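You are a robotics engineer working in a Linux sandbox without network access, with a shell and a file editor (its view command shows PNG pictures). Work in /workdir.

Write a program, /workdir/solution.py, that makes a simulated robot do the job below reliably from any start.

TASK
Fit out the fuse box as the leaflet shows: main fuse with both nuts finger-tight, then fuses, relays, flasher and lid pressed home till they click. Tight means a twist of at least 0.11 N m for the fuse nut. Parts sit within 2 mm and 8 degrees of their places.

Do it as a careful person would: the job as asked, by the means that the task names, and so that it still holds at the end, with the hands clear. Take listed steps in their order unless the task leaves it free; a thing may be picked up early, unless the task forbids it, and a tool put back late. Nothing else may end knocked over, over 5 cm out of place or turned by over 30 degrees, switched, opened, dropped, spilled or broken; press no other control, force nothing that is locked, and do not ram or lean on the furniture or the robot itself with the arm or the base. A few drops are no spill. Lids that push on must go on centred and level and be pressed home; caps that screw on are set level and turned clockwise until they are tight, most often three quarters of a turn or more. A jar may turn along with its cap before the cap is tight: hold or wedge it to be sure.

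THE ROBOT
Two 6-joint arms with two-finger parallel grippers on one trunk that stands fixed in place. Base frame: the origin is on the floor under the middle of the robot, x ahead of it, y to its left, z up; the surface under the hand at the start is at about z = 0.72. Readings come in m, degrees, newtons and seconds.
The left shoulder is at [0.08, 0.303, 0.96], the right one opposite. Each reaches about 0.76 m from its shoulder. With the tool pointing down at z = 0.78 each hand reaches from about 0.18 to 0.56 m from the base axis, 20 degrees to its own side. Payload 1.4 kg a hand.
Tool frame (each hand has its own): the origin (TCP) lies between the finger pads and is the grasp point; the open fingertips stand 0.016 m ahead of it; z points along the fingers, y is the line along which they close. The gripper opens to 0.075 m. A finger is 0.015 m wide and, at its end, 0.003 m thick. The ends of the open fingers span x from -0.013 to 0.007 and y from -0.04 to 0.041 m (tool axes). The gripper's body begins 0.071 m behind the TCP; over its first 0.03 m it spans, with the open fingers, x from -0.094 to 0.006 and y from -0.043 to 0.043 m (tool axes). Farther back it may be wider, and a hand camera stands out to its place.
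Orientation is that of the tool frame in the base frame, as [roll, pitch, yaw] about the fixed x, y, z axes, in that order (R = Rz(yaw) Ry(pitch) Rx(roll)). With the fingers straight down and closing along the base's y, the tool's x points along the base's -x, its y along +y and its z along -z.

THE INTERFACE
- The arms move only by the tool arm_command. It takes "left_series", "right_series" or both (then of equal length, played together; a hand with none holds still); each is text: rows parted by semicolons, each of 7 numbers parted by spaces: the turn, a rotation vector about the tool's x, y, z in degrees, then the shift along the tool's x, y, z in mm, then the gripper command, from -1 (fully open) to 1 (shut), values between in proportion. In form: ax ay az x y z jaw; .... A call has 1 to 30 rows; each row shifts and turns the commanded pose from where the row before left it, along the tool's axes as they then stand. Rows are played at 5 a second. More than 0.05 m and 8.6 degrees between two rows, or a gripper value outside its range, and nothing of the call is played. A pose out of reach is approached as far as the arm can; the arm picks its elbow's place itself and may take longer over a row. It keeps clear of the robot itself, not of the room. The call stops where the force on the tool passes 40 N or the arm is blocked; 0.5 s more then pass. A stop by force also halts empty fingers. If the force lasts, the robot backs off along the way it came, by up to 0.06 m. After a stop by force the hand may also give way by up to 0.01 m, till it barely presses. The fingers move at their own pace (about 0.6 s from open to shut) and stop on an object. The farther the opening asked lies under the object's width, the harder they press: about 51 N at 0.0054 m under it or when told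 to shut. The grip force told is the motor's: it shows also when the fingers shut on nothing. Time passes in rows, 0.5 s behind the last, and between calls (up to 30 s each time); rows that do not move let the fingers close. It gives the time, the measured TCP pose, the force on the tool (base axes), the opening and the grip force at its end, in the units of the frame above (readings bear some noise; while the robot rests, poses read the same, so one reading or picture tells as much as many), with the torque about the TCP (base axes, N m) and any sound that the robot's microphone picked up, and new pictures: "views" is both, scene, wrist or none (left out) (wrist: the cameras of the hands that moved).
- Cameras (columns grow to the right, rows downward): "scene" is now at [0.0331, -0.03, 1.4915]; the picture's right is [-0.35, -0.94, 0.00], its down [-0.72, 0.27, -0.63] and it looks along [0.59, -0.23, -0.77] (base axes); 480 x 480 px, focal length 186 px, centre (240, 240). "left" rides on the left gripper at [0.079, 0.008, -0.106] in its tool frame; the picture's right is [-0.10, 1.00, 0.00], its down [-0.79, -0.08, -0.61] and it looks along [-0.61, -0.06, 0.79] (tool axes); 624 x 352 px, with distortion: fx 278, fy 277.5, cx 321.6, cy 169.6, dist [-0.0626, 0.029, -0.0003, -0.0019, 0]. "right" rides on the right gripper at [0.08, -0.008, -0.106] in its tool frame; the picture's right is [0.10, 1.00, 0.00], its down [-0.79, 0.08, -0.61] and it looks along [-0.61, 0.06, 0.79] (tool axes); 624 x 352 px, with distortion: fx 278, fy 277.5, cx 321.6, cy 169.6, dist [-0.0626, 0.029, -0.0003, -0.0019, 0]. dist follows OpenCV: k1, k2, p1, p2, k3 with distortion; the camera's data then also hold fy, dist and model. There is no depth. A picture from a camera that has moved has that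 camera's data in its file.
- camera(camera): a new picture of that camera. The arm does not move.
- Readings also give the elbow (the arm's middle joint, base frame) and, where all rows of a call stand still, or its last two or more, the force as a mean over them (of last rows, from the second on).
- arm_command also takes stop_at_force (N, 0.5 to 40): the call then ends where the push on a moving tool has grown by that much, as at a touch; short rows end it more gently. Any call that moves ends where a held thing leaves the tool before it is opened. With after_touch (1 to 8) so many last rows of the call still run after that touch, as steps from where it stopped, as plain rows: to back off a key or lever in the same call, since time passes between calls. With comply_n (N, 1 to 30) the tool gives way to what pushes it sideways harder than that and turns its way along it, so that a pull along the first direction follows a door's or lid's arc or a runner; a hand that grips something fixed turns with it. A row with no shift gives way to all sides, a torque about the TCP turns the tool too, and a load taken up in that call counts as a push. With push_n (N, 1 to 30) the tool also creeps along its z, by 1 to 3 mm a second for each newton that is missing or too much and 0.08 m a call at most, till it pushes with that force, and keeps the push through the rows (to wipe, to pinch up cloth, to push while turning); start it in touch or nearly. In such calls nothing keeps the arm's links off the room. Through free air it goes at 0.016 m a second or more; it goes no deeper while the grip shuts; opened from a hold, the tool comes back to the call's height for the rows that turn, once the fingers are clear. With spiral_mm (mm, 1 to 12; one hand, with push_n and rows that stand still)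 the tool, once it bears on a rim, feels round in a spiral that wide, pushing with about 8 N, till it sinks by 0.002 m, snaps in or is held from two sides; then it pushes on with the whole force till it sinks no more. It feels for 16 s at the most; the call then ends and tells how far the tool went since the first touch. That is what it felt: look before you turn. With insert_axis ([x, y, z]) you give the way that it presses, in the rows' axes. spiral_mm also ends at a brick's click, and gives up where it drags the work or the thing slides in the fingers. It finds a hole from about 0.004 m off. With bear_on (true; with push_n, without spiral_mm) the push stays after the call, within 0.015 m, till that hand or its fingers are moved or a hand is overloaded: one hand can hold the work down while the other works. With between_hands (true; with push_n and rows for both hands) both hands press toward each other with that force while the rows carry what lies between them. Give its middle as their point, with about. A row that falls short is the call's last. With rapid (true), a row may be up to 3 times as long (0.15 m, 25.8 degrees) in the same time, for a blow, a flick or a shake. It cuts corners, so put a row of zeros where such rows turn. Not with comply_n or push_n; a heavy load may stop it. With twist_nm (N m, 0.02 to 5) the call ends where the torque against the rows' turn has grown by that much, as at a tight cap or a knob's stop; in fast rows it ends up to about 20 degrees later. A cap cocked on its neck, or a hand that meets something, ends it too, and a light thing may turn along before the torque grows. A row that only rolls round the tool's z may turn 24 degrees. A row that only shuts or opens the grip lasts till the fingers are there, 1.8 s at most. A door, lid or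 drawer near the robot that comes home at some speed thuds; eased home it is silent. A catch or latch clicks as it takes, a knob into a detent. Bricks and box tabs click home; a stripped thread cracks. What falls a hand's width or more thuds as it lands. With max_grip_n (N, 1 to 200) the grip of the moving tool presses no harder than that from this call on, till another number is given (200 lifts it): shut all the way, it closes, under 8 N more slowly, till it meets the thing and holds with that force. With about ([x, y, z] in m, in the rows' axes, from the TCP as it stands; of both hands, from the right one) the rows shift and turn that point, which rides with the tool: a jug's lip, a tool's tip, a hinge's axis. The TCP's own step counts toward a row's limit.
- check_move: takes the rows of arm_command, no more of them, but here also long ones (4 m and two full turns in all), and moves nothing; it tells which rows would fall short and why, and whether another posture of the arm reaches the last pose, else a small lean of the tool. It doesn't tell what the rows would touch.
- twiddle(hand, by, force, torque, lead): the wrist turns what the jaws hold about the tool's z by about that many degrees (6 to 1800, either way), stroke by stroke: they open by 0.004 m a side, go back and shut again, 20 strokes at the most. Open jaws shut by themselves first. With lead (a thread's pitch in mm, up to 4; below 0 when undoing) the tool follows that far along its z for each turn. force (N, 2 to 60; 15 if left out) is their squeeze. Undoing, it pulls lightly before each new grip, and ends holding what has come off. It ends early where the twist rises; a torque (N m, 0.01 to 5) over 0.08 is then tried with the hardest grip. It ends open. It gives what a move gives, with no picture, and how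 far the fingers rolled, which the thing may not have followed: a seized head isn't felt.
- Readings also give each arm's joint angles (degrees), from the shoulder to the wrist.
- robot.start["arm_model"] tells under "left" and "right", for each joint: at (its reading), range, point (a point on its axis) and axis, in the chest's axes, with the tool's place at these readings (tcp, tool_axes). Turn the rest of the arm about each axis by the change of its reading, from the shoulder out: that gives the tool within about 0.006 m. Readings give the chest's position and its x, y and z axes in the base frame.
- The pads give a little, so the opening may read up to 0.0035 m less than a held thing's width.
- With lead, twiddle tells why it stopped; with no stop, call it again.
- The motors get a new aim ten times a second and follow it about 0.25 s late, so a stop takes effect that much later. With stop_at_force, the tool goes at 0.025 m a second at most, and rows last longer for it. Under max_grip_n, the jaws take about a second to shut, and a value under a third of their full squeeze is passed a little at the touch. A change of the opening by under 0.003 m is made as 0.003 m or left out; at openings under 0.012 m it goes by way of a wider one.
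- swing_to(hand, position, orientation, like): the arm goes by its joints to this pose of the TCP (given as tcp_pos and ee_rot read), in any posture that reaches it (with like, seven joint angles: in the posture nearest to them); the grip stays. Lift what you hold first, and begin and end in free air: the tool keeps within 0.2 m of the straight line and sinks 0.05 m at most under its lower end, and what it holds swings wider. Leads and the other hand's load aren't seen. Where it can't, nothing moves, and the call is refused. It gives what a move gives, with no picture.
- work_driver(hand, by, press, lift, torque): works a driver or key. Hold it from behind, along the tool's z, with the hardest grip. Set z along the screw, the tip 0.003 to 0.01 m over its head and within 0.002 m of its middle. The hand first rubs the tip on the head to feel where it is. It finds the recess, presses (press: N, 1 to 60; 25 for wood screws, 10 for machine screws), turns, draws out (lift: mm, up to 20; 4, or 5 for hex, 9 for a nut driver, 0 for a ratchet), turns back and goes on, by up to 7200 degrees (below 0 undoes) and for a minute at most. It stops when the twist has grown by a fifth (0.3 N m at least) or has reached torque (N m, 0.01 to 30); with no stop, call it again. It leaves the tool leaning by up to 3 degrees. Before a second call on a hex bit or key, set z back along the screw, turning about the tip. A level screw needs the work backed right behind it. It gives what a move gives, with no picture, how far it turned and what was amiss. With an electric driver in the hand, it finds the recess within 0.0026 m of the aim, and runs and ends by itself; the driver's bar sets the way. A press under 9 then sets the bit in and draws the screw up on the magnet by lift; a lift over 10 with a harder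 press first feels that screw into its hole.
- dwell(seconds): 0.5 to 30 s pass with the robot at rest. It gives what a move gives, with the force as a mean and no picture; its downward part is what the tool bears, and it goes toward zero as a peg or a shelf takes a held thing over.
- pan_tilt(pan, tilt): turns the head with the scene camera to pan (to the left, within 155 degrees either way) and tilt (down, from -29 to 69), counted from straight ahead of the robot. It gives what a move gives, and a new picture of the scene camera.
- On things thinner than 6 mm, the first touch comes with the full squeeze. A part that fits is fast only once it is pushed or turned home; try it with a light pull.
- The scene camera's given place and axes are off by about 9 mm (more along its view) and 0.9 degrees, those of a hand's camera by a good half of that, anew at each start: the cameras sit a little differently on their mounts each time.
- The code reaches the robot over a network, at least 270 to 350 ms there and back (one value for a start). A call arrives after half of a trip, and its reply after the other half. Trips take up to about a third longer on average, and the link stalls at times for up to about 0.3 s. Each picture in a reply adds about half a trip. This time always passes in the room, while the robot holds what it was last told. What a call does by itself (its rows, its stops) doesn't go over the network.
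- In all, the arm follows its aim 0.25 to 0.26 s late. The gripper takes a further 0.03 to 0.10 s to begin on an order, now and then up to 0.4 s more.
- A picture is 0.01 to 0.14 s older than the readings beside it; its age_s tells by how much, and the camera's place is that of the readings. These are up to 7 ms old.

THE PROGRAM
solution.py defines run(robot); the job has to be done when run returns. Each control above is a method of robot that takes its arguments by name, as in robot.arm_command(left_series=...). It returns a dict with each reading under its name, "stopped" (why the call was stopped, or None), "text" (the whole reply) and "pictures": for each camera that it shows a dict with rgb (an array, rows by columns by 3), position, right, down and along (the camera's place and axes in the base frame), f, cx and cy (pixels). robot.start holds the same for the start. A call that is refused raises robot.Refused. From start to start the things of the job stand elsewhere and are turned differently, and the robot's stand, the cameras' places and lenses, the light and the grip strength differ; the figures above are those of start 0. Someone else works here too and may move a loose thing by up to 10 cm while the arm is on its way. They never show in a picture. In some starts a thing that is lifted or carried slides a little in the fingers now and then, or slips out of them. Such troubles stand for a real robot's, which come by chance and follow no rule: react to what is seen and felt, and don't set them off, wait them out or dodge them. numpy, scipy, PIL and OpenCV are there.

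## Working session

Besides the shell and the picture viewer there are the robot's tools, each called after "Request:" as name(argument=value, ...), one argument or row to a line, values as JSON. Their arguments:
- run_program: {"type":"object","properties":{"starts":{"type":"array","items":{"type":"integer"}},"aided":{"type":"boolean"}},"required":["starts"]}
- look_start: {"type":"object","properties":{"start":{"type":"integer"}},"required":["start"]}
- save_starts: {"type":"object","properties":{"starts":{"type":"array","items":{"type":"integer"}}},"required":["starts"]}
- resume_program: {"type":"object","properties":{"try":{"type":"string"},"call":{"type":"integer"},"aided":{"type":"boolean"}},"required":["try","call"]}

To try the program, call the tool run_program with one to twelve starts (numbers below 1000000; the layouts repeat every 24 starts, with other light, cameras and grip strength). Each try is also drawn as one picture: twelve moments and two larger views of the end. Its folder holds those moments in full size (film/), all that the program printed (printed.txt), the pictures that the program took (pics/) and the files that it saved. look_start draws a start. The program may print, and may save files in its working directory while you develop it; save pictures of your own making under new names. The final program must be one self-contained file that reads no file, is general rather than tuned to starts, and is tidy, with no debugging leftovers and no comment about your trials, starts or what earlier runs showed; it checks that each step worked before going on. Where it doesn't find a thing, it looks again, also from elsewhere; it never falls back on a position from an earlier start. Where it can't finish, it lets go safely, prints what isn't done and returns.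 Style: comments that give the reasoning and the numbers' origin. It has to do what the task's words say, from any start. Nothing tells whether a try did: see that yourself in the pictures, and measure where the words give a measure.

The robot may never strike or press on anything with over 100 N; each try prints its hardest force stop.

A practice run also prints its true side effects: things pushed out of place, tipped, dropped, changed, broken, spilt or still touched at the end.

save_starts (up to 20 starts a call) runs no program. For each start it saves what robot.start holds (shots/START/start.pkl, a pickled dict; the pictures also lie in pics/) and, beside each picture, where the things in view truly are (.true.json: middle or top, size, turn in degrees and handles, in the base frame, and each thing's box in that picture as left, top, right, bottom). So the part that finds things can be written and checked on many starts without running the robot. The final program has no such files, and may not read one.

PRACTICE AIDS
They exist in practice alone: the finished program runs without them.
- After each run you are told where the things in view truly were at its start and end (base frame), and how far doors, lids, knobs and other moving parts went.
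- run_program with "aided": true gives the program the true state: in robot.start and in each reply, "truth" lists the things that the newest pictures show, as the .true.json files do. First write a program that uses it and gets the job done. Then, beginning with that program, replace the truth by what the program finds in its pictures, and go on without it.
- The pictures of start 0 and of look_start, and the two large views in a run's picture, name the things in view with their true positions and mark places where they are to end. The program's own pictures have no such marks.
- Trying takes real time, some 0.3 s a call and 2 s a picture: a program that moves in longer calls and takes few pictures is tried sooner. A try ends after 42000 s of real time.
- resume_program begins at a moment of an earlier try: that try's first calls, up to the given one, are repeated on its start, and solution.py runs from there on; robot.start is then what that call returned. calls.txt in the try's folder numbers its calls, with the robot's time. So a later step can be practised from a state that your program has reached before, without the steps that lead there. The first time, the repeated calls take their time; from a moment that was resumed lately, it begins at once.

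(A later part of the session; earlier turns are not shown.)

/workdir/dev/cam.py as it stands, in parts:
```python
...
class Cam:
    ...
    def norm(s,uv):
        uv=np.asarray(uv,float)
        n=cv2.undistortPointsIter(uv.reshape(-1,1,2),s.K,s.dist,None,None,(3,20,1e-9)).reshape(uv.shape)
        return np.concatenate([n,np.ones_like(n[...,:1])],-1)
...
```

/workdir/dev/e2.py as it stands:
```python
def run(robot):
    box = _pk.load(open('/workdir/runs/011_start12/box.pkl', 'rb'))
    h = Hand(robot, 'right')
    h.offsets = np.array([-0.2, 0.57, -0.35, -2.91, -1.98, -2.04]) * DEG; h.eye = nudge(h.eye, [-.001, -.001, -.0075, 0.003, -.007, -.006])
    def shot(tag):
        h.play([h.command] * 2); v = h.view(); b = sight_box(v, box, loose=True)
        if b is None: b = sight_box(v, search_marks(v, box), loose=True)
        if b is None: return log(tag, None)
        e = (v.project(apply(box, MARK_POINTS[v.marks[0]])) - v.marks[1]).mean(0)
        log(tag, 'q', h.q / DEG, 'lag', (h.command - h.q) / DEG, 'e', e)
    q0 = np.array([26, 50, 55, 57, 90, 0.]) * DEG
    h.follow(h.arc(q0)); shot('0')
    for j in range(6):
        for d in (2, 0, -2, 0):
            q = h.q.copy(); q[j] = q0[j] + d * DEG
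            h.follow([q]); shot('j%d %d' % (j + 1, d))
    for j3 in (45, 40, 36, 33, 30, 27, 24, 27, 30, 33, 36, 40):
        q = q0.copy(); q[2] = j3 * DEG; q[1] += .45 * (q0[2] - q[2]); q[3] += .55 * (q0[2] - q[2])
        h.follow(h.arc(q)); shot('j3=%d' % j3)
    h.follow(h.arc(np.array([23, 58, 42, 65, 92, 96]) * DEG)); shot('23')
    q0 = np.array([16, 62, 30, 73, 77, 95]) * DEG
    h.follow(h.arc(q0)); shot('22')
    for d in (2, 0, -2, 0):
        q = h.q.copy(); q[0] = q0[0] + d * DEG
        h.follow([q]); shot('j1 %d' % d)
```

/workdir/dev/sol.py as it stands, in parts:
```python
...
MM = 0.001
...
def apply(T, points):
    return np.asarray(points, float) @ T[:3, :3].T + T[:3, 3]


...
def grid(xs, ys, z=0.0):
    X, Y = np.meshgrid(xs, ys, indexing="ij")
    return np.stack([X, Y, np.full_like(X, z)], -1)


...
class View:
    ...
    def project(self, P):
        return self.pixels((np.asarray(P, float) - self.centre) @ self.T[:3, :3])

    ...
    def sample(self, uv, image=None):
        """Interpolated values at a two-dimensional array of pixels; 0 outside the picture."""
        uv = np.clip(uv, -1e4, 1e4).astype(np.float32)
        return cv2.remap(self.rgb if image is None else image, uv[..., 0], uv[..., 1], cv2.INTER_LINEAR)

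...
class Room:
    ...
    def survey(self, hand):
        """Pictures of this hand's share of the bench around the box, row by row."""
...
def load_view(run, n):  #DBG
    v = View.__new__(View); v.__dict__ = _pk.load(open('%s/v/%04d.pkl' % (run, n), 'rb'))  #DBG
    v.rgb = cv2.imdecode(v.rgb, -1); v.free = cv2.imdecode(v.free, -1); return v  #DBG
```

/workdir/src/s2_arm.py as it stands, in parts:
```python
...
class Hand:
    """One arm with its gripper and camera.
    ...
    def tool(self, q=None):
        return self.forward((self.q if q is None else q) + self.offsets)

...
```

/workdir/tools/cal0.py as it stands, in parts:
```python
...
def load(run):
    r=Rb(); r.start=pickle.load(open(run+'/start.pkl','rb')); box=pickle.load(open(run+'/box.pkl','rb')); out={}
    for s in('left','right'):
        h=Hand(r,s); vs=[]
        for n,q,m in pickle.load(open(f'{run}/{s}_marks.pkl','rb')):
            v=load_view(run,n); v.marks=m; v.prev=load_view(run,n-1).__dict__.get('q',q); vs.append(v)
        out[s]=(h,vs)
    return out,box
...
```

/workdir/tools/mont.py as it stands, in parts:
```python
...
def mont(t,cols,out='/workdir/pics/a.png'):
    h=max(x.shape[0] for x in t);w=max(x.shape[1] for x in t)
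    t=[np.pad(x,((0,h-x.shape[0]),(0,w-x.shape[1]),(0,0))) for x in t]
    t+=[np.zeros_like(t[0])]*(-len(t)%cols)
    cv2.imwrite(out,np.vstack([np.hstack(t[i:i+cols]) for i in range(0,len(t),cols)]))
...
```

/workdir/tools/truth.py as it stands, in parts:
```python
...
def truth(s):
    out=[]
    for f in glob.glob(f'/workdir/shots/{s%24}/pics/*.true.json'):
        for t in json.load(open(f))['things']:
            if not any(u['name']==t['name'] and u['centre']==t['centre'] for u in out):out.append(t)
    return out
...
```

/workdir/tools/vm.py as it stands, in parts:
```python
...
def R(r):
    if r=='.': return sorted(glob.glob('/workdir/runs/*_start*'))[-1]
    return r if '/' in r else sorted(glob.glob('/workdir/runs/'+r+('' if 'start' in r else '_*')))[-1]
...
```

```bash
cd /workdir && cat src/s3_box.py src/s4_cal.py src/s5_room.py src/dbg.py dev/e3.py tools/build tools/vm.py tools/truth.py
```

```text
# ---------------------------------------------------------------- the fuse box
# Box frame: origin in the middle of the top, x to the back (the blade fuses are in front), y to the
# left.  All figures were measured on a mosaic of hand-camera pictures of the top.

BOX_HALF = np.array([67.5, 95.0]) * MM
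BOX_HEIGHT = 30 * MM
# The white print: centre of brightness x, y, middle x, y, size x, y and amount of white (mm, mm2).
MARKS = np.array(
    [(23.97, 70.16, 23.5, 70.1, 10.8, 22.0, 105), (24.43, 23.09, 23.5, 23.1, 10.8, 21.2, 95),
     (24.17, -23.89, 23.5, -23.9, 10.8, 22.0, 107), (23.71, -70.47, 23.7, -69.7, 5.0, 27.3, 63),
     (-12.36, 74.46, -12.3, 74.3, 6.4, 14.2, 38), (-12.40, 36.23, -12.3, 36.3, 6.4, 14.4, 38),
     (-16.34, -42.46, -16.3, -42.8, 5.8, 36.3, 106)]
    + [(x, y, -60.3, 70 - 20 * k, 6.6, 4.8 if white < 20 else 9.2, white) for k, (x, y, white) in enumerate(
        [(-60.48, 69.84, 27), (-60.44, 49.80, 27), (-60.36, 29.97, 29), (-60.43, 9.79, 27),
         (-60.29, -10.05, 30), (-60.37, -30.19, 29), (-60.21, -49.81, 17), (-60.32, -69.87, 30)])])
MARK_POINTS = np.c_[MARKS[:, :2] * MM, np.zeros(len(MARKS))]
STUDS = np.array([(0.5, -18.0, 0.0), (0.5, -68.0, 0.0)]) * MM
STUD_TOP = 19 * MM


def sketch_box(xs, ys):
    """The box's top as a grey picture over a grid of the box frame."""
    P = grid(xs, ys)[..., :2]
    image = np.where((np.abs(P) < BOX_HALF).all(-1), 0.0, 0.35)
    for _, _, x, y, dx, dy, white in MARKS:
        image[(np.abs(P / MM - (x, y)) < (dx / 2, dy / 2)).all(-1)] = white / (dx * dy)
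    return image.astype(np.float32)


def best_matches(image, draw, yaws, count=1, valid=None):
    """Correlates `image` with the templates draw(yaw); returns (score, yaw, row, column) peaks."""
    scores = []
    for yaw in yaws:
        template = draw(yaw)
        pad = [(n // 2, n // 2) for n in template.shape[:2]] + [(0, 0)] * (image.ndim - 2)
        scores.append(cv2.matchTemplate(np.pad(image, pad), template, cv2.TM_CCORR) / np.linalg.norm(template))
    scores, peaks = np.array(scores), []
    for _ in range(count):
        k, row, column = np.unravel_index(scores.argmax(), scores.shape)
        peaks.append((scores[k, row, column], yaws[k], row, column))
        scores[:, max(0, row - 20):row + 20, max(0, column - 20):column + 20] = -np.inf
    return peaks


def box_candidates(view, bench):
    """Likely box poses in a head picture: a dark slab with the brown parts block on its right."""
    cell = 4 * MM
    xs, ys = np.arange(0.2, 0.9, cell), np.arange(-0.7, 0.7, cell)
    uv = view.project(grid(xs, ys, bench + 0.02))
    logs = np.log(view.sample(uv).astype(np.float32) + 8)
    planes = np.dstack([logs.mean(2), 2 * (logs[..., 0] - logs[..., 2])])
    planes -= np.median(planes[40:110, 90:260], axis=(0, 1))
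    planes = np.clip(planes, -0.8, 0.8) * view.sample(uv, view.free)[..., None]

    def draw(yaw):
        P = np.abs(apply(turn(z=-yaw), grid(*[np.arange(-90, 91) * cell] * 2))[..., None, :2] - [(0, 0), (0, -0.257)])
        box, block = ((P[..., k, :] < half).all(-1) for k, half in enumerate((BOX_HALF, (0.084, 0.104))))
        around = (P[..., 0, :] < BOX_HALF + 0.04).all(-1) & ~box
        return (box[..., None] * [-1, -0.7] + around[..., None] * [0.6, 0.4] + block[..., None] * [0, 0.6]).astype(np.float32)

    peaks = best_matches(planes.astype(np.float32), draw, np.arange(-60, 61, 4) * DEG, 3)
    return [shift(xs[row], ys[column], bench + BOX_HEIGHT) @ turn(z=yaw) for _, yaw, row, column in peaks]


def whiteness(view):
    if not hasattr(view, "white"):
        view.white = view.rgb.min(2).astype(np.float32)
    return view.white


def search_marks(view, box):
    """The box's pose as this view has it, searched up to 70 mm and 14 degrees around `box`."""
    cell = 1.5 * MM
    xs, ys = np.arange(-100, 101) * cell, np.arange(-120, 121) * cell
    best = None
    for rise in (-0.015, 0.0, 0.015):
        uv = view.project(apply(box, grid(xs, ys, rise)))
        grey, free = view.sample(uv, whiteness(view)), view.sample(uv, view.free)
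        ground = cv2.morphologyEx(cv2.GaussianBlur(grey, (0, 0), 0.7), cv2.MORPH_OPEN, np.ones((11, 11)))
        dark = ground < np.percentile(grey[60:140, 70:170], 30) * 1.5 + 5
        marks = cv2.GaussianBlur(np.clip((grey - ground) / (ground + 30), 0, 1.5) * dark * free, (0, 0), 1.5)
        top = cv2.GaussianBlur(sketch_box(xs[50:-50], ys[50:-50]) * (np.abs(grid(xs[50:-50], ys[50:-50])[..., :2]) < BOX_HALF).all(-1),
                               (0, 0), 1.5)
        top -= cv2.GaussianBlur(top, (0, 0), 6)
        middle = (top.shape[1] // 2, top.shape[0] // 2)
        peak = best_matches(marks, lambda yaw: cv2.warpAffine(top, cv2.getRotationMatrix2D(middle, yaw / DEG, 1), top.shape[::-1]),
                            np.arange(-14, 15, 2) * DEG)[0]
        if best is None or peak[0] > best[0]:
            best = peak[0], box @ shift(xs[peak[2]], ys[peak[3]], rise) @ turn(z=peak[1])
    return best[1]


def measure_marks(view, box, free, margin):
    """Centres of brightness of the marks that lie in plain sight: their numbers and pixels.

    Blur does not move such a centre.  A mark that is partly covered shows too little or too much
    white, compared with the others, and is left out.
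    """
    found = []
    for k, (_, _, x, y, dx, dy, white) in enumerate(MARKS):
        xs, ys = (c + np.arange(-n, n + 1) * 0.4 for c, n in ((x, int((dx / 2 + margin) / 0.4)), (y, int((dy / 2 + margin) / 0.4))))
        P = grid(xs * MM, ys * MM)
        uv = view.project(apply(box, P))
        if view.sample(uv, free).min() < 1:
            continue
        grey = view.sample(uv, whiteness(view))
        ground = np.percentile(np.r_[grey[0], grey[-1], grey[:, 0], grey[:, -1]], 40)
        weight = np.clip(grey - ground - 0.08 * (grey.max() - ground), 0, None)
        if grey.max() > 1.25 * ground + 8:
            centre = (P * weight[..., None]).sum((0, 1)) / weight.sum()
            found.append((k, weight.sum() / white, *view.project(apply(box, centre))))
    found = np.array(found).reshape(-1, 4)
    if len(found):
        found = found[np.abs(np.log(found[:, 1] / np.median(found[:, 1]))) < 0.45]
    return found[:, 0].astype(int), found[:, 2:]


def sight_box(view, box, covers=(), loose=False):
    """The box's pose as this view has it, starting from `box`; None if too few marks fit.

    `covers` are convex bodies in the box frame that may hide marks.  With `loose` the start is
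    taken to be rough in all six degrees of freedom; otherwise height and tilt are trusted more.
    """
    prior = np.array([20, 20, 20, 100, 100, 100] if loose else [4, 4, 1.0, 5, 5, 15]) * MM
    d = np.zeros(6)
    for margin in (4.0, 3.5, 3.0, 2.8, 2.8) if loose else (3.3, 2.8, 2.8):
        seen, mask = nudge(box, d), view.free
        view.free = mask.copy()
        studs = [stud + cuboid((-4 * MM, -4 * MM, 0), (4 * MM, 4 * MM, STUD_TOP)) for stud in STUDS]
        for solid in studs + list(covers):
            view.hide(apply(seen, solid), 0)
        free, view.free = view.free, mask
        marks, uv = measure_marks(view, seen, free, margin)
        if len(marks) < 4:
            return None
        fit = least_squares(lambda x: np.r_[(view.project(apply(nudge(box, x * prior), MARK_POINTS[marks])) - uv).ravel() / 0.3, x],
                            d / prior, loss="soft_l1", max_nfev=15)
        d = fit.x * prior
    good = np.linalg.norm(fit.fun[:-6].reshape(-1, 2), axis=1) < 2.5
    view.marks = marks[good], uv[good]
    if good.sum() < max(4, 0.6 * len(marks)) or (loose and good.sum() < 7):
        return None
    return nudge(box, d)


# ---------------------------------------------------------------- calibration
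# The readings are some degrees and millimetres off, anew at each start.  Pictures of the box from a
# dozen postures give each joint's error, the camera's place on the gripper and the box's pose.

# Spread of the unknowns: joints, the camera's shift and turn; the box's x, y, z and yaw.
ARM_SPREAD = np.r_[np.array([0.7, 0.7, 0.7, 2, 2, 2]) * DEG, [4 * MM] * 3, [0.4 * DEG] * 3]
BOX_SPREAD = np.array([30 * MM, 30 * MM, 1 * MM, 6 * DEG])
PLAY = np.array([0.1, 0.04, 0.04, 0.06, 0.08, 0.08]) * DEG     # of each joint, unseen by its motor


def mark_errors(hand, view, box, joints, eye):
    view.T = hand.forward(joints) @ eye
    return (view.project(apply(box, MARK_POINTS[view.marks[0]])) - view.marks[1]).ravel()


def whitener(hand, view, box):
    """Weights for a picture's mark errors: the joints' play moves all of its marks together."""
    q = view.q + hand.offsets
    errors = np.array([mark_errors(hand, view, box, q + d, hand.eye) for d in np.vstack([np.zeros(6), np.diag(PLAY)])])
    sway = errors[1:] - errors[0]
    return np.linalg.inv(np.linalg.cholesky(sway.T @ sway + 0.2 ** 2 * np.eye(sway.shape[1])))


def calibrate(hands, box, bench):
    """Fits the hands to their sightings of the box and of their own fingers; returns the box."""
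    hands = [hand for hand in hands if hand.sightings]
    weights = [[whitener(hand, view, box) for view in hand.sightings] for hand in hands]
    origin = shift(z=bench + BOX_HEIGHT - box[2, 3]) @ box

    def unpack(x):
        d = x[:4] * BOX_SPREAD
        arms = x[4:].reshape(-1, 12) * ARM_SPREAD
        return origin @ shift(*d[:3]) @ turn(z=d[3]), [(y[:6], nudge(hand.eye_drawn, y[6:])) for hand, y in zip(hands, arms)]

    def errors(x):
        box, arms = unpack(x)
        parts = [x]
        for hand, (offsets, eye), weight in zip(hands, arms, weights):
            parts += [W @ mark_errors(hand, view, box, view.q + offsets, eye) for view, W in zip(hand.sightings, weight)]
            parts.append(finger_errors(hand, eye))
        return np.concatenate(parts)

    start = np.concatenate([np.zeros(4)] + [np.r_[hand.offsets, between(hand.eye_drawn, hand.eye)] / ARM_SPREAD for hand in hands])
    fit = least_squares(errors, start, loss="soft_l1", f_scale=2.5, max_nfev=8, ftol=1e-3)
    box, arms = unpack(fit.x)
    for hand, arm in zip(hands, arms):
        hand.offsets, hand.eye = arm
        log('cal', hand.side, len(hand.sightings), hand.offsets / DEG, between(hand.eye_drawn, hand.eye) / [MM, MM, MM, DEG, DEG, DEG], box[:3, 3] / MM, '%.2f %.2f' % (heading(box[:, 0]) / DEG, fit.fun.std()))  #DBG
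    return box


def finger_errors(hand, eye):
    return np.zeros(0)


# ---------------------------------------------------------------- moving about the bench

def solid(T, low, high):
    """An obstacle: the pose of its middle and its half size.  `low` and `high` are in mm."""
    low, high = np.array(low) * MM, np.array(high) * MM
    return T @ pose((low + high) / 2), (high - low) / 2


def clearances(T, points, radii, solids):
    """For each of the poses T, the least room between the points that ride on it and the solids."""
    room = np.full(len(T), 0.05, np.float32)
    world = points @ T[:, :3, :3].transpose(0, 2, 1).astype(np.float32) + T[:, None, :3, 3].astype(np.float32)
    low, high = world.min((0, 1)) - 0.1, world.max((0, 1)) + 0.1
    for S, half in solids:
        extent = np.abs(S[:3, :3]) @ half
        if (S[:3, 3] + extent < low).any() or (S[:3, 3] - extent > high).any():
            continue
        outside = np.abs((world - S[:3, 3].astype(np.float32)) @ S[:3, :3].astype(np.float32)) - half.astype(np.float32)
        inside = np.minimum(np.maximum(np.maximum(outside[..., 0], outside[..., 1]), outside[..., 2]), 0)
        np.maximum(outside, 0, out=outside)
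        room = np.minimum(room, (np.sqrt(np.einsum("npd,npd->np", outside, outside)) + inside - radii).min(1))
    return room


class Room:
    """What is known of the bench, and the moves that keep clear of it."""

    def __init__(self, robot):
        self.robot = robot
        self.hands = [Hand(robot, "left"), Hand(robot, "right")]
        self.bench = 0.72           # as the task gives it, until the pictures tell it better
        self.box = None
        self.parts = []
        self.surveyed = False

    def nearest_first(self, point):
        return sorted(self.hands, key=lambda hand: np.linalg.norm(hand.shoulder - point))

    def other(self, hand):
        return self.hands[hand is self.hands[0]]

    def solids(self, without=()):
        box = self.box
        solids = [solid(np.eye(4), (-100, -520, 820), (150, 520, 905)),     # the plate that carries the arms
                  solid(box, (235, -400, -30), (500, 600, 300))]            # the leaflets
        if not self.surveyed:
            return solids + [solid(box, (-600, -900, -30), (600, 900, 35))]
        return solids

    def room(self, hand, T, opening=None, without=(), floor=True):
        """Clearance of the gripper, and of what it holds, at each of the poses T."""
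        points, radii = gripper_points(round(hand.opening if opening is None else opening, 3))
        T = np.reshape(T, (-1, 4, 4))
        room = clearances(T, points, radii, self.solids(without))
        if floor:
            room = np.minimum(room, (T[:, 2, :3] @ points.T + T[:, 2, 3:] - radii).min(1) - self.bench)
        return room

    def first_clear(self, hand, T, cost, needed, elbow=BENT, **options):
        """The postures for the poses T that are in reach and clear of things, cheapest first."""
        q = hand.postures(T, elbow)
        fine = np.flatnonzero(~np.isnan(q[:, 0]))
        fine = fine[np.argsort(cost(q)[fine])]
        for first in range(0, len(fine), 16):
            some = fine[first:first + 16]
            yield from q[some[self.room(hand, T[some], **options) > needed]]

    def route(self, hand, goal, start=None):
        """A joint path to the posture `goal` that keeps 20 mm from everything where it can."""
        start = hand.q if start is None else start
        ends = np.array([hand.tool(start), hand.tool(goal)])
        needed = min(20 * MM, self.room(hand, ends).min()) - 2 * MM
        best = None
        for rise in (0.0, 0.03, 0.06, 0.1, 0.15):
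            stops = [start]
            for T in ends:
                up = max(0.0, ends[:, 2, 3].min() + rise - T[2, 3])
                for inward in (0.0, 0.4, 1.0):       # a stretched arm can rise only by drawing in
                    q = hand.postures(pose(up * (UP - inward * unit((T[:3, 3] - hand.shoulder) * (1, 1, 0)))) @ T, STRETCHED, DEG)
                    if up > 0 and not np.isnan(q[0]):
                        stops.append(q)
                        break
            path = [q for a, b in zip(stops, stops[1:] + [goal]) for q in hand.arc(b, a)]
            halves = [(a + b) / 2 for a, b in zip([start] + path, path)]
            room = min(self.room(hand, [hand.tool(q) for q in qs]).min() for qs in (path, halves))
            if best is None or room > best[0]:
                best = room, path
            if room > needed:
                break
        if best[0] < min(needed, 4 * MM):
            raise Trouble("no clear way for the %s arm" % hand.side)
        return best[1]

    def travel(self, hand, goal):
        hand.follow(self.route(hand, goal))

    def park(self, hand):
        """Out to the side, where the hand is in the way of neither the other one nor the head."""
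        side = np.sign(hand.shoulder[1])
        goal = hand.solve(pose((0.26, side * 0.42, self.bench + 0.23), attitudes(side * 30 * DEG)))
        if np.abs(goal - hand.q).max() > 4 * DEG:
            hand.follow(hand.arc(goal) if self.box is None else self.route(hand, goal))

    def view_poses(self, hand, target, distance, lean, roll, side=0.0, off=20 * DEG):
        """Tool poses that show `target` from `distance`, `off` away from the fingers' direction."""
        R = attitudes(heading(target - hand.shoulder), lean, roll, side)
        sight = R @ [-np.sin(off), 0, np.cos(off)]
        return poses(target - sight * distance[:, None] - R @ hand.eye[:3, 3], R), sight

    def view_posture(self, hand, target, near, needed=25 * MM):
        """A posture that shows `target` steeply from about the distance `near`, or None."""
        distance, lean, roll = combinations(near * np.array([1, 1.15, 1.3, 1.5, 1.8]), np.arange(-30, 56, 5) * DEG,
                                            np.arange(-90, 91, 30) * DEG)
        T, sight = self.view_poses(hand, target, distance, lean, roll)
        cost = np.log(distance / np.clip(-sight[:, 2], 0.05, 1) ** 1.5)
        return next(self.first_clear(hand, T, lambda q: cost + 0.15 * np.abs(q[:, 5] - hand.q[5]) + 0.05 * np.abs(roll), needed), None)

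    def picture(self, hand, posture):
        self.travel(hand, posture)
        hand.play([hand.command])       # the arm creeps on for a moment
        return hand.view()

    # -- finding the box, and calibrating the arms on it

    def scene(self, pan=0.0, tilt=55.0):
        view = View(self.robot.pan_tilt(pan=pan, tilt=tilt)["pictures"]["scene"])
        keep_view(view)  #DBG
        return view

    def sight(self, hand, view):
        """Measures the box's marks in a picture, for the calibration."""
        seen = sight_box(view, self.box, loose=True) if len(hand.sightings) > 3 else None
        if seen is None:
            seen = sight_box(view, search_marks(view, self.box), loose=True)
        if seen is not None:
            hand.sightings.append(view)
        return seen

    def find_box(self):
        for pan in (0.0, -20.0, 20.0):
            for box in box_candidates(self.scene(pan), self.bench):
                self.box = box
                hand = self.nearest_first(box[:3, 3])[0]
                posture = self.view_posture(hand, box[:3, 3], 0.28, 48 * MM)
                seen = None if posture is None else self.sight(hand, self.picture(hand, posture))
                if seen is not None:
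                    self.box = calibrate([hand], box, self.bench)
                    return
                self.park(hand)
        raise Trouble("the fuse box was not found")

    def study_box(self, hand, count=12):
        """Looks at the box from postures that differ as much as the arm allows."""
        target = self.box[:3, 3]
        distance, lean, roll, side = combinations([0.21, 0.26, 0.31], np.arange(-30, 46, 7.5) * DEG,
                                                  np.arange(-100, 101, 25) * DEG, np.arange(-30, 31, 15) * DEG)
        T, sight = self.view_poses(hand, target, distance, lean, roll, side)
        steep = sight[:, 2] < -0.6
        if not hand.sightings:
            self.sight(hand, self.picture(hand, self.view_posture(hand, target, 0.28, 48 * MM)))
            self.box = calibrate([hand], self.box, self.bench)
        options = np.array(list(self.first_clear(hand, T[steep], lambda q: q[:, 0], 45 * MM)))
        weights = np.array([1, 1, 1, 1, 1, 0.5])
        chosen = [hand.q]
        while len(chosen) < count:
            chosen.append(options[np.linalg.norm((options[:, None] - chosen) * weights, axis=2).min(1).argmax()])
        chosen = chosen[1:]
        while chosen:
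            posture = chosen.pop(int(np.argmin([np.linalg.norm(q - hand.q) for q in chosen])))
            if self.sight(hand, self.picture(hand, posture)) is not None and len(hand.sightings) in (2, 4, 7):
                calibrate([hand], self.box, self.bench)
        self.box = calibrate(self.hands, self.box, self.bench)

    def survey(self, hand):
        """Pictures of this hand's share of the bench around the box, row by row."""
        views = []
        for row, x in enumerate((-0.22, -0.11, 0.0, 0.1, 0.19)):
            for y in np.arange(0.27, -0.45, -0.17)[::(1, -1)[row % 2]]:
                target = apply(self.box, (x, y, -BOX_HEIGHT))
                posture = self.view_posture(hand, target, 0.26) if self.nearest_first(target)[0] is hand else None
                if posture is not None:
                    views.append(self.picture(hand, posture))
        return views
import pickle as _pk, os as _os, time as _time, sys as _sys  #DBG
np.set_printoptions(precision=2, suppress=True, linewidth=220)  #DBG
_D = dict(n=0, calls=0, f=None, t=None, t0=_time.time(), on=_os.path.exists('.link'), sim=0)  #DBG
def log(*a):  #DBG
    if not _D['on']: return print(*a) if _os.environ.get('V') else None  #DBG
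    if _D['f'] is None: _D['f'] = open('log.txt', 'w')  #DBG
    print('[%d %d %.0f]' % (_D['calls'], _D['n'], _D['sim']), *a, file=_D['f'], flush=True)  #DBG
def trace(h, r):  #DBG
    if not _D['on']: return  #DBG
    if _D['t'] is None: _D['t'] = open('trace.txt', 'w')  #DBG
    _D['calls'] += 1; _D['sim'] = r['time']; _D['truth'] = r.get('truth')  #DBG
    extra = [l for l in r['text'].splitlines() if not l.startswith(('left_', 'right_', 'time', 'chest', 'head')) and 'joints allow' not in l]  #DBG
    print(_D['calls'], r['time'], '%.0f/%.0f' % (_time.time() - _D['t0'], _time.process_time()), _sys._getframe(2).f_code.co_name, h.side[0], 'tip', apply(h.tool(), (0, 0, TIP)) / MM, 'q', h.q / DEG, 'F', h.force, 'M', h.moment, 'op', h.opening, h.grip_force, r['stopped'] or '', *extra, file=_D['t'], flush=True)  #DBG
def keep_view(v):  #DBG
    if not _D['on']: return  #DBG
    _D['n'] += 1; v.n = _D['n']; d = dict(v.__dict__); d['side'] = d.pop('hand').side if 'hand' in d else 'scene'  #DBG
    d['rgb'] = cv2.imencode('.png', v.rgb)[1]; d['free'] = cv2.imencode('.png', v.free)[1]; d['truth'] = _D.get('truth')  #DBG
    _os.makedirs('v', exist_ok=True); _pk.dump(d, open('v/%04d.pkl' % _D['n'], 'wb'))  #DBG
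def load_view(run, n):  #DBG
    v = View.__new__(View); v.__dict__ = _pk.load(open('%s/v/%04d.pkl' % (run, n), 'rb'))  #DBG
    v.rgb = cv2.imdecode(v.rgb, -1); v.free = cv2.imdecode(v.free, -1); return v  #DBG


def run(robot):
    r = Room(robot)
    _pk.dump(robot.start, open('start.pkl', 'wb'))
    for h in r.hands: r.park(h)
    r.find_box()
    out = {}
    for h in r.nearest_first(r.box[:3, 3]):
        r.study_box(h)
        log('survey', h.side)
        out[h.side] = [v.n for v in r.survey(h)]
        r.park(h)
        _pk.dump([(v.n, v.q, v.marks) for v in h.sightings], open(h.side + '_marks.pkl', 'wb'))
    _pk.dump(r.box, open('box.pkl', 'wb'))
    _pk.dump((out, {h.side: (h.offsets, h.eye) for h in r.hands}), open('survey.pkl', 'wb'))
#!/bin/bash
# tools/build [extra.py]  -> solution.py (debug);  tools/build final -> stripped
cd /workdir
if [ "$1" = final ]; then cat $(ls src/s[0-9]*.py | sort) | grep -v '#DBG$' > solution.py
else cat $(ls src/s[0-9]*.py | sort) src/dbg.py > dev/sol.py; cat dev/sol.py $1 > solution.py; fi
# vm.py RUN cols scale n1 n2 a-b ... : montage of kept views
import sys;sys.path[:0]=['/workdir/dev','/workdir/tools']
from sol import *; from mont import *
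import glob
def R(r):
    if r=='.': return sorted(glob.glob('/workdir/runs/*_start*'))[-1]
    return r if '/' in r else sorted(glob.glob('/workdir/runs/'+r+('' if 'start' in r else '_*')))[-1]
def nums(args):
    return [n for a in args for n in (range(int(a.split('-')[0]),int(a.split('-')[1])+1) if '-' in a else [int(a)])]
if __name__=='__main__':
    run=R(sys.argv[1]);t=[];args=sys.argv[4:];crop=None
    if args[0].startswith('c'): crop=[int(x) for x in args[0][1:].split(',')] if len(args[0])>1 else [222,60,200,150];args=args[1:]
    for n in nums(args):
        v=load_view(run,n);im=v.rgb[:,:,::-1]
        if crop: im=im[crop[1]:crop[1]+crop[3],crop[0]:crop[0]+crop[2]]
        sc=float(sys.argv[3]);im=cv2.resize(np.ascontiguousarray(im),None,fx=sc,fy=sc,interpolation=cv2.INTER_AREA if sc<1 else cv2.INTER_CUBIC)
        cv2.putText(im,'%d%s'%(n,v.side[0]),(3,14),0,.5,(0,255,255),1);t.append(im)
    mont(t,int(sys.argv[2]))
import json,glob,numpy as np
def truth(s):
    out=[]
    for f in glob.glob(f'/workdir/shots/{s%24}/pics/*.true.json'):
        for t in json.load(open(f))['things']:
            if not any(u['name']==t['name'] and u['centre']==t['centre'] for u in out):out.append(t)
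    return out
JOB=('fuse','relay','flasher')
if __name__=='__main__':
    for s in range(24):
        T=[t for t in truth(s) if any(k in t['name'] for k in JOB) and t['name']!='fuse block']
        d=[min(np.hypot(t['centre'][0]-.06,t['centre'][1]-y) for y in(.3,-.3)) for t in T]
        print(s,len(T),'min %.2f'%min(d),*['%s %.3f;'%(t['name'].replace(' amp fuse','').replace('fuse box ',''),x) for t,x in zip(T,d) if x>.63])
```

```bash
cd /workdir && ls runs/017_start2 && cat runs/017_start2/log.txt && tail -30 runs/017_start2/trace.txt | cut -c1-400; cat runs/017_start18/log.txt | cut -c1-200
```

```text
calls.txt
film
film.png
log.txt
pics
printed.txt
solution.py
start.pkl
trace.txt
v
[4 2 18] cal right 1 [-0.06 -0.08  0.09  2.21  0.49 -0.13] [-0.26  0.78 -1.13  0.06 -0.01 -0.01] [500.37   0.17 749.92] -8.94 0.42
[5 2 22] rebase refused
1 4.7 3/0 send l tip [259.65 417.75 935.66] q [-30.49   1.19 109.78  69.01  89.99  -0.2 ] F [ 1.6 -1.  -0.2] M [-0.02  0.02  0.04] op 0.075 0.1 
2 9.5 6/0 send r tip [ 259.9  -419.84  933.44] q [-30.79   1.22 110.21  68.23  89.99  -0.79] F [-0.1 -0.3 -0.2] M [0.04 0.01 0.01] op 0.075 0.0 
3 16.6 11/1 send r tip [455.65 -33.84 884.21] q [33.91 50.92 48.73 70.54 90.12  0.8 ] F [-2.2 -1.4 -0.4] M [ 0.02 -0.01  0.  ] op 0.075 0.1 
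4 17.6 12/1 send r tip [455.65 -33.84 884.27] q [33.91 50.91 48.73 70.54 90.12  0.8 ] F [-0.86 -0.36 -0.49] M [-0.01 -0.03  0.02] op 0.075 0.1 
5 22.3 16/1 send l tip [483.78 129.71 907.26] q [ 24.47  45.79  52.82  73.33  91.01 -23.08] F [-2.7  3.  -1.1] M [-0.18 -0.02  0.06] op 0.0749 0.1  left hand out of reach, approached as far as the arm can: row 16 (row 16: the arm would meet the other arm; short by 0.031 m and 5.0 degrees)
[4 2 17] cal left 1 [-0.    0.24  0.24  2.11  1.81  0.84] [-0.24 -0.03 -0.    0.08  0.07  0.02] [391.17 204.03 750.  ] 28.58 0.60
[6 3 22] cal left 2 [0.01 0.02 0.52 1.84 1.46 2.32] [-2.5  -2.08 -0.96  0.18  0.1   0.04] [387.33 200.66 749.9 ] 30.04 0.59
[10 5 33] cal left 4 [0.   0.1  0.39 1.62 1.15 2.21] [-1.29  0.65 -1.06  0.15  0.12  0.03] [391.33 197.27 749.96] 30.07 0.92
[16 8 52] cal left 7 [0.   0.21 0.27 2.21 0.99 2.37] [ 0.1   2.12  2.64 -0.04  0.02 -0.09] [392.34 197.68 748.2 ] 30.29 0.84
[27 13 89] cal left 12 [0.01 0.18 0.28 2.14 1.05 2.36] [ 0.51  2.34  2.48  0.12 -0.   -0.12] [392.23 197.66 748.42] 30.28 0.88
[27 13 89] survey left
[63 30 190] cal right 1 [ 0.05  0.35  0.13 -1.18 -1.73  0.45] [ 0.15 -1.82  0.89 -0.03  0.04  0.05] [406.17 202.24 750.12] 29.97 0.36
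[65 31 195] cal right 2 [ 0.    0.4   0.22 -1.52 -1.89  0.02] [-1.06  0.13  2.81  0.05  0.12  0.12] [409.15 204.82 750.15] 30.18 0.50
[69 33 205] cal right 4 [-0.05  0.3   0.31 -1.77 -2.46 -0.89] [ 1.43 -1.35 -0.2   0.36  0.12  0.01] [402.76 206.03 749.9 ] 31.44 0.71
[75 36 220] cal right 7 [-0.04  0.34  0.44 -2.17 -2.44 -0.84] [ 0.91 -1.21  0.43  0.49  0.12  0.02] [404.16 206.85 748.95] 31.42 0.76
[86 41 254] cal left 12 [-1.7   0.13 -0.01  2.41  1.08  2.47] [ 0.53  2.19  2.63  0.12 -0.   -0.13] [395.92 207.78 749.66] 32.12 0.90
[86 41 254] cal right 12 [ 0.68  0.12  0.88 -2.19 -2.36 -0.81] [-0.29 -0.44 -1.83  0.48  0.16  0.09] [395.92 207.78 749.66] 32.12 0.90
[86 41 254] survey right
```

```bash
cd /workdir && cat tools/mont.py && for s in 3 7 9 10 11 14 16 19 20 23; do echo s$s; grep 'cal' runs/017_start$s/log.txt | tail -2 | cut -c1-200; done; python3 -c "
import sys; sys.path.insert(0,'tools')
from truth import *
for t in truth(18): print({k:v for k,v in t.items() if k not in ('box',)})" | cut -c1-260 | head -8
```

```text
import cv2,pickle,numpy as np,sys
def load(run,n): return pickle.load(open(f'/workdir/runs/{run}/r{n:03d}.pkl','rb'))
def mont(t,cols,out='/workdir/pics/a.png'):
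    h=max(x.shape[0] for x in t);w=max(x.shape[1] for x in t)
    t=[np.pad(x,((0,h-x.shape[0]),(0,w-x.shape[1]),(0,0))) for x in t]
    t+=[np.zeros_like(t[0])]*(-len(t)%cols)
    cv2.imwrite(out,np.vstack([np.hstack(t[i:i+cols]) for i in range(0,len(t),cols)]))
if __name__=='__main__':
    run=sys.argv[1];cols=int(sys.argv[2]);sc=float(sys.argv[3]);t=[]
    for a in sys.argv[4:]:
        for c,p in load(run,int(a))['pictures'].items():
            im=cv2.resize(np.ascontiguousarray(p['rgb'][:,:,::-1]),None,fx=sc,fy=sc,interpolation=cv2.INTER_AREA if sc<1 else cv2.INTER_CUBIC)
            cv2.putText(im,a+c[0],(3,14),0,.5,(0,255,255),1);t.append(im)
    mont(t,cols)
s3
[83 40 247] cal left 11 [ 0.37  0.52 -0.14  3.61  2.52 -0.35] [ 1.25 -4.9   1.97 -0.57  0.31  0.21] [466.85 -47.46 749.29] -4.18 0.84
[83 40 247] cal right 12 [-0.   -0.12  0.43  2.17 -1.34 -2.26] [ 2.33 -2.92 -6.2  -0.75 -0.1  -0.25] [466.85 -47.46 749.29] -4.18 0.84
s7
[82 40 237] cal left 11 [-0.57  0.43  0.17 -3.4  -0.72 -1.95] [  1.8    0.48 -10.94   0.12   0.21   0.2 ] [496.93 -44.17 746.  ] -9.05 0.93
[82 40 237] cal right 12 [-0.65 -0.11  0.42 -3.09 -0.49  2.28] [ 4.24 -0.35  9.08 -0.22  0.09  0.07] [496.93 -44.17 746.  ] -9.05 0.93
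s9
[84 40 247] cal left 12 [-0.06 -0.23  0.36 -0.15  1.6   0.05] [ 4.39 -0.19 -5.35  0.31 -0.01 -0.13] [475.98 171.44 749.56] 6.24 0.81
[84 40 247] cal right 12 [ 0.12 -0.09  0.38 -0.91 -0.42  2.87] [-5.13 -2.03  5.73  0.03  0.02  0.26] [475.98 171.44 749.56] 6.24 0.81
s10
[82 40 238] cal left 12 [-2.24  0.14 -0.19  4.12 -0.3   1.26] [ 1.76  0.44 12.56  0.16  0.03 -0.08] [495.07  -6.73 749.68] -3.76 0.93
[82 40 238] cal right 12 [ 1.69 -0.19  0.26 -1.93  0.62  1.24] [ 1.41  3.6  -2.23  0.15 -0.36 -0.25] [495.07  -6.73 749.68] -3.76 0.93
s11
[83 40 232] cal left 12 [-0.67 -0.01  0.35  1.34  3.2   0.38] [-0.5   2.45 -3.07 -0.25 -0.66 -0.47] [540.34 107.81 747.83] 8.86 0.87
[83 40 232] cal right 12 [ 1.44 -0.01  0.36 -2.64 -0.82 -2.59] [ 2.7   3.84  6.8   0.01 -0.05 -0.24] [540.34 107.81 747.83] 8.86 0.87
s14
[86 42 248] cal left 12 [ 1.31 -0.28  0.41 -2.25  1.08 -2.38] [ 0.7  -1.09  1.47  0.04  0.25  0.29] [497.81 -95.59 748.64] -6.34 0.88
[86 42 248] cal right 12 [-0.53  0.19 -0.24  0.6   1.19  0.03] [-4.59 -0.09 -1.95 -0.37  0.46  0.49] [497.81 -95.59 748.64] -6.34 0.88
s16
[94 45 273] cal left 12 [ 0.12  0.36  0.45  1.31 -2.4  -0.12] [-0.1   1.77  1.8  -0.52  0.57  0.43] [ 487.65 -210.07  750.08] -15.79 0.80
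[94 45 273] cal right 12 [-1.54  0.22 -0.02  4.67 -0.19  1.26] [ 0.37 -1.44  0.95 -0.06 -0.04  0.02] [ 487.65 -210.07  750.08] -15.79 0.80
s19
[85 41 228] cal left 12 [ 1.29 -0.8   0.83 -3.77  0.06 -3.26] [-2.42  0.83 -7.96 -0.65  0.08  0.28] [531.03 -84.93 749.78] -12.10 1.04
[85 41 228] cal right 12 [-1.13 -0.31  0.12  1.05  0.89  1.78] [ 0.99 -2.14  2.7   0.09 -0.14 -0.05] [531.03 -84.93 749.78] -12.10 1.04
s20
[88 43 248] cal left 12 [-0.98 -0.19  0.86 -1.08 -1.05  0.96] [ 1.46 -1.19 -6.59  0.03  0.17  0.03] [507.05 -99.12 749.2 ] -5.78 0.89
[88 43 248] cal right 12 [ 0.26 -0.1  -0.16 -1.36 -0.86 -3.85] [-1.72  1.5   4.27  0.44 -0.1  -0.19] [507.05 -99.12 749.2 ] -5.78 0.89
s23
[87 41 244] cal left 12 [ 0.42  0.16  0.12 -0.73 -0.96 -0.33] [-6.6   0.92 -1.69  0.3  -0.02  0.14] [470.85 -65.71 749.49] 12.18 0.88
[87 41 244] cal right 12 [-1.34 -0.29  0.54  1.25 -0.61  0.29] [ 0.64 -0.99  3.23  0.25 -0.15 -0.12] [470.85 -65.71 749.49] 12.18 0.88
{'name': 'main fuse', 'centre': [0.247, 0.086, 0.726], 'size': [0.068, 0.018, 0.012], 'yaw': 18.0, 'tilt': 0, 'foot_top_z': [0.72, 0.732]}
{'name': 'ten amp fuse', 'centre': [0.69, 0.167, 0.722], 'size': [0.005, 0.019, 0.019], 'yaw': 16.0, 'tilt': 90, 'foot_top_z': [0.72, 0.725]}
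{'name': 'fifteen amp fuse', 'centre': [0.655, 0.092, 0.722], 'size': [0.005, 0.019, 0.019], 'yaw': 23.0, 'tilt': 90, 'foot_top_z': [0.72, 0.725]}
{'name': 'twenty amp fuse', 'centre': [0.729, 0.094, 0.722], 'size': [0.005, 0.019, 0.019], 'yaw': -153.0, 'tilt': 90, 'foot_top_z': [0.72, 0.725]}
{'name': 'ten amp fuse', 'centre': [0.72, -0.011, 0.722], 'size': [0.005, 0.019, 0.019], 'yaw': -135.0, 'tilt': 90, 'foot_top_z': [0.72, 0.725]}
{'name': 'thirty amp fuse', 'centre': [0.505, 0.116, 0.727], 'size': [0.005, 0.019, 0.019], 'yaw': -50.0, 'tilt': 64, 'foot_top_z': [0.717, 0.736]}
{'name': 'fifteen amp fuse', 'centre': [0.507, 0.097, 0.722], 'size': [0.005, 0.019, 0.019], 'yaw': 60.0, 'tilt': 90, 'foot_top_z': [0.72, 0.725]}
{'name': 'five amp fuse', 'centre': [0.339, -0.009, 0.722], 'size': [0.005, 0.019, 0.019], 'yaw': 12.0, 'tilt': 90, 'foot_top_z': [0.72, 0.725]}
```

```bash
cd /workdir && cat > tools/smos.py <<'EOF'
# smos.py RUN... : mosaic of the survey in box frame
import sys;sys.path[:0]=['/workdir/dev','/workdir/tools']
from vm import *
import pickle
def survey_views(run):
    out,cal=pickle.load(open(run+'/survey.pkl','rb'));box=pickle.load(open(run+'/box.pkl','rb'))
    st=pickle.load(open(run+'/start.pkl','rb'))
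    class Rb: start=st
    H={s:Hand(Rb,s) for s in cal}
    for s in cal: H[s].offsets,H[s].eye=cal[s]
    V=[]
    for s in out:
        for n in out[s]:
            v=load_view(run,n);v.hand=H[s];v.tool=H[s].tool(v.q);v.T=v.tool@H[s].eye;V.append(v)
    return V,box,H
def mosaic(V,box,cell=1e-3,z=-0.028,xr=(0.36,-0.34),yr=(0.48,-0.52)):
    xs=np.arange(*xr,-cell);ys=np.arange(*yr,-cell);P=apply(box,grid(xs,ys,z))
    best=np.zeros(P.shape[:2]);im=np.zeros(P.shape,np.uint8)
    for v in V:
        uv=v.project(P);d=P-v.centre;r=np.linalg.norm(d,axis=2)
        w=v.sample(uv,v.free)*(-d[...,2]/r)**2/r*((d@v.T[:3,2])>0.5*r)
        m=w>best;im[m]=v.sample(uv)[m];best[m]=w[m]
    return im[:,:,::-1].copy()
if __name__=='__main__':
    t=[]
    for r in sys.argv[2:]:
        V,box,H=survey_views(R(r));im=mosaic(V,box,float(sys.argv[1])*MM);cv2.putText(im,r+' %d'%len(V),(3,14),0,.5,(0,255,255),1);t.append(im)
    mont(t,2)
EOF
OMP_NUM_THREADS=1 python3 tools/smos.py 1.2 017_start18 017_start3 017_start7 017_start9
```

```text
(no output)
```

View /workdir/pics/a.png

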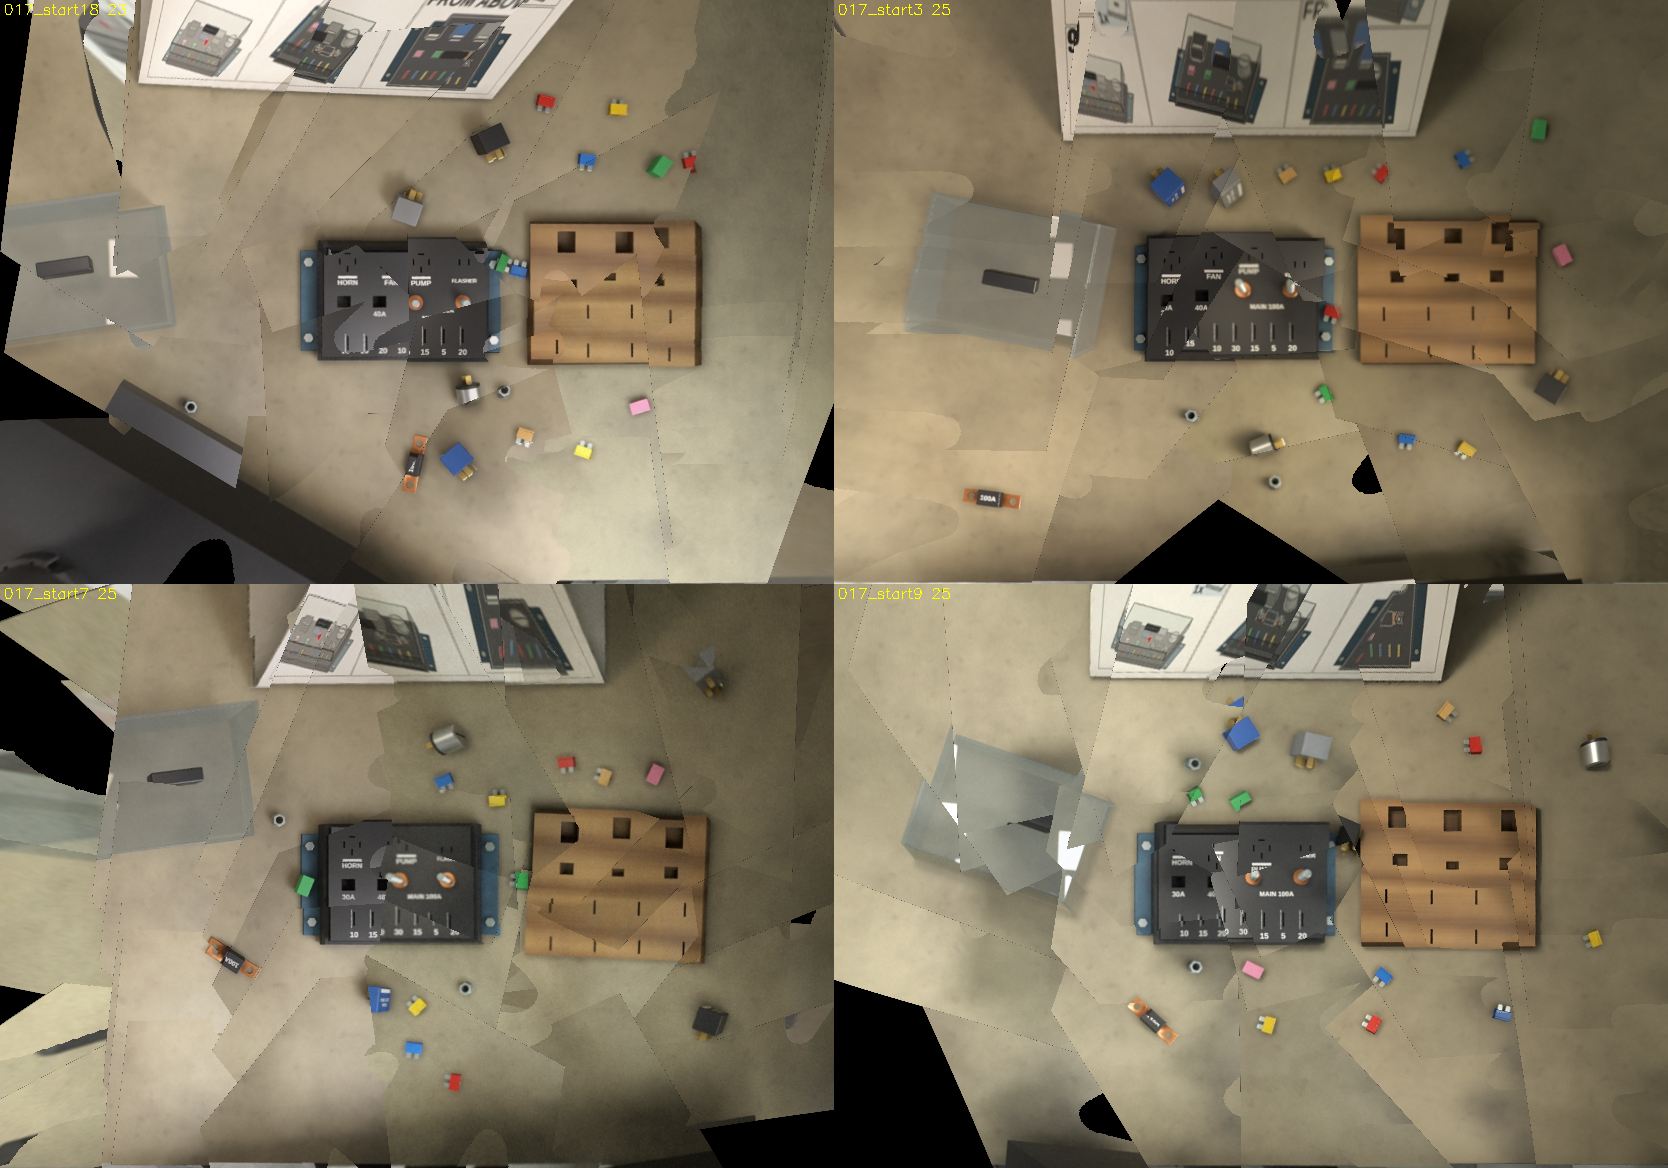

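```bash
cd /workdir && head -c 600 runs/017_start3/calls.txt; echo; tail -3 runs/017_start3/calls.txt | cut -c1-200; OMP_NUM_THREADS=1 python3 tools/smos.py 1.2 017_start10 017_start11 017_start16 017_start19
```

```text
1 5.6 s arm_command
2 9.3 s arm_command
3 10.8 s pan_tilt
4 16.5 s arm_command
5 17.6 s arm_command
6 17.9 s camera
7 23.1 s arm_command
8 24.1 s arm_command
9 24.5 s camera
10 29.8 s arm_command
11 30.9 s arm_command
12 31.3 s camera
13 36.5 s arm_command
14 37.6 s arm_command
15 37.9 s camera
16 42.2 s arm_command
17 43.3 s arm_command
18 43.7 s camera
19 48.4 s arm_command
20 49.5 s arm_command
21 49.9 s camera
22 54.3 s arm_command
23 55.3 s arm_command
24 55.7 s camera
25 63.0 s arm_command
26 68.3 s arm_command
27 69.4 s arm_command
28 69.8 s camera
29 73.7 s arm_command
30 74.8 s arm_co
152 294.2 s arm_command
153 294.6 s camera
154 299.8 s arm_command
```

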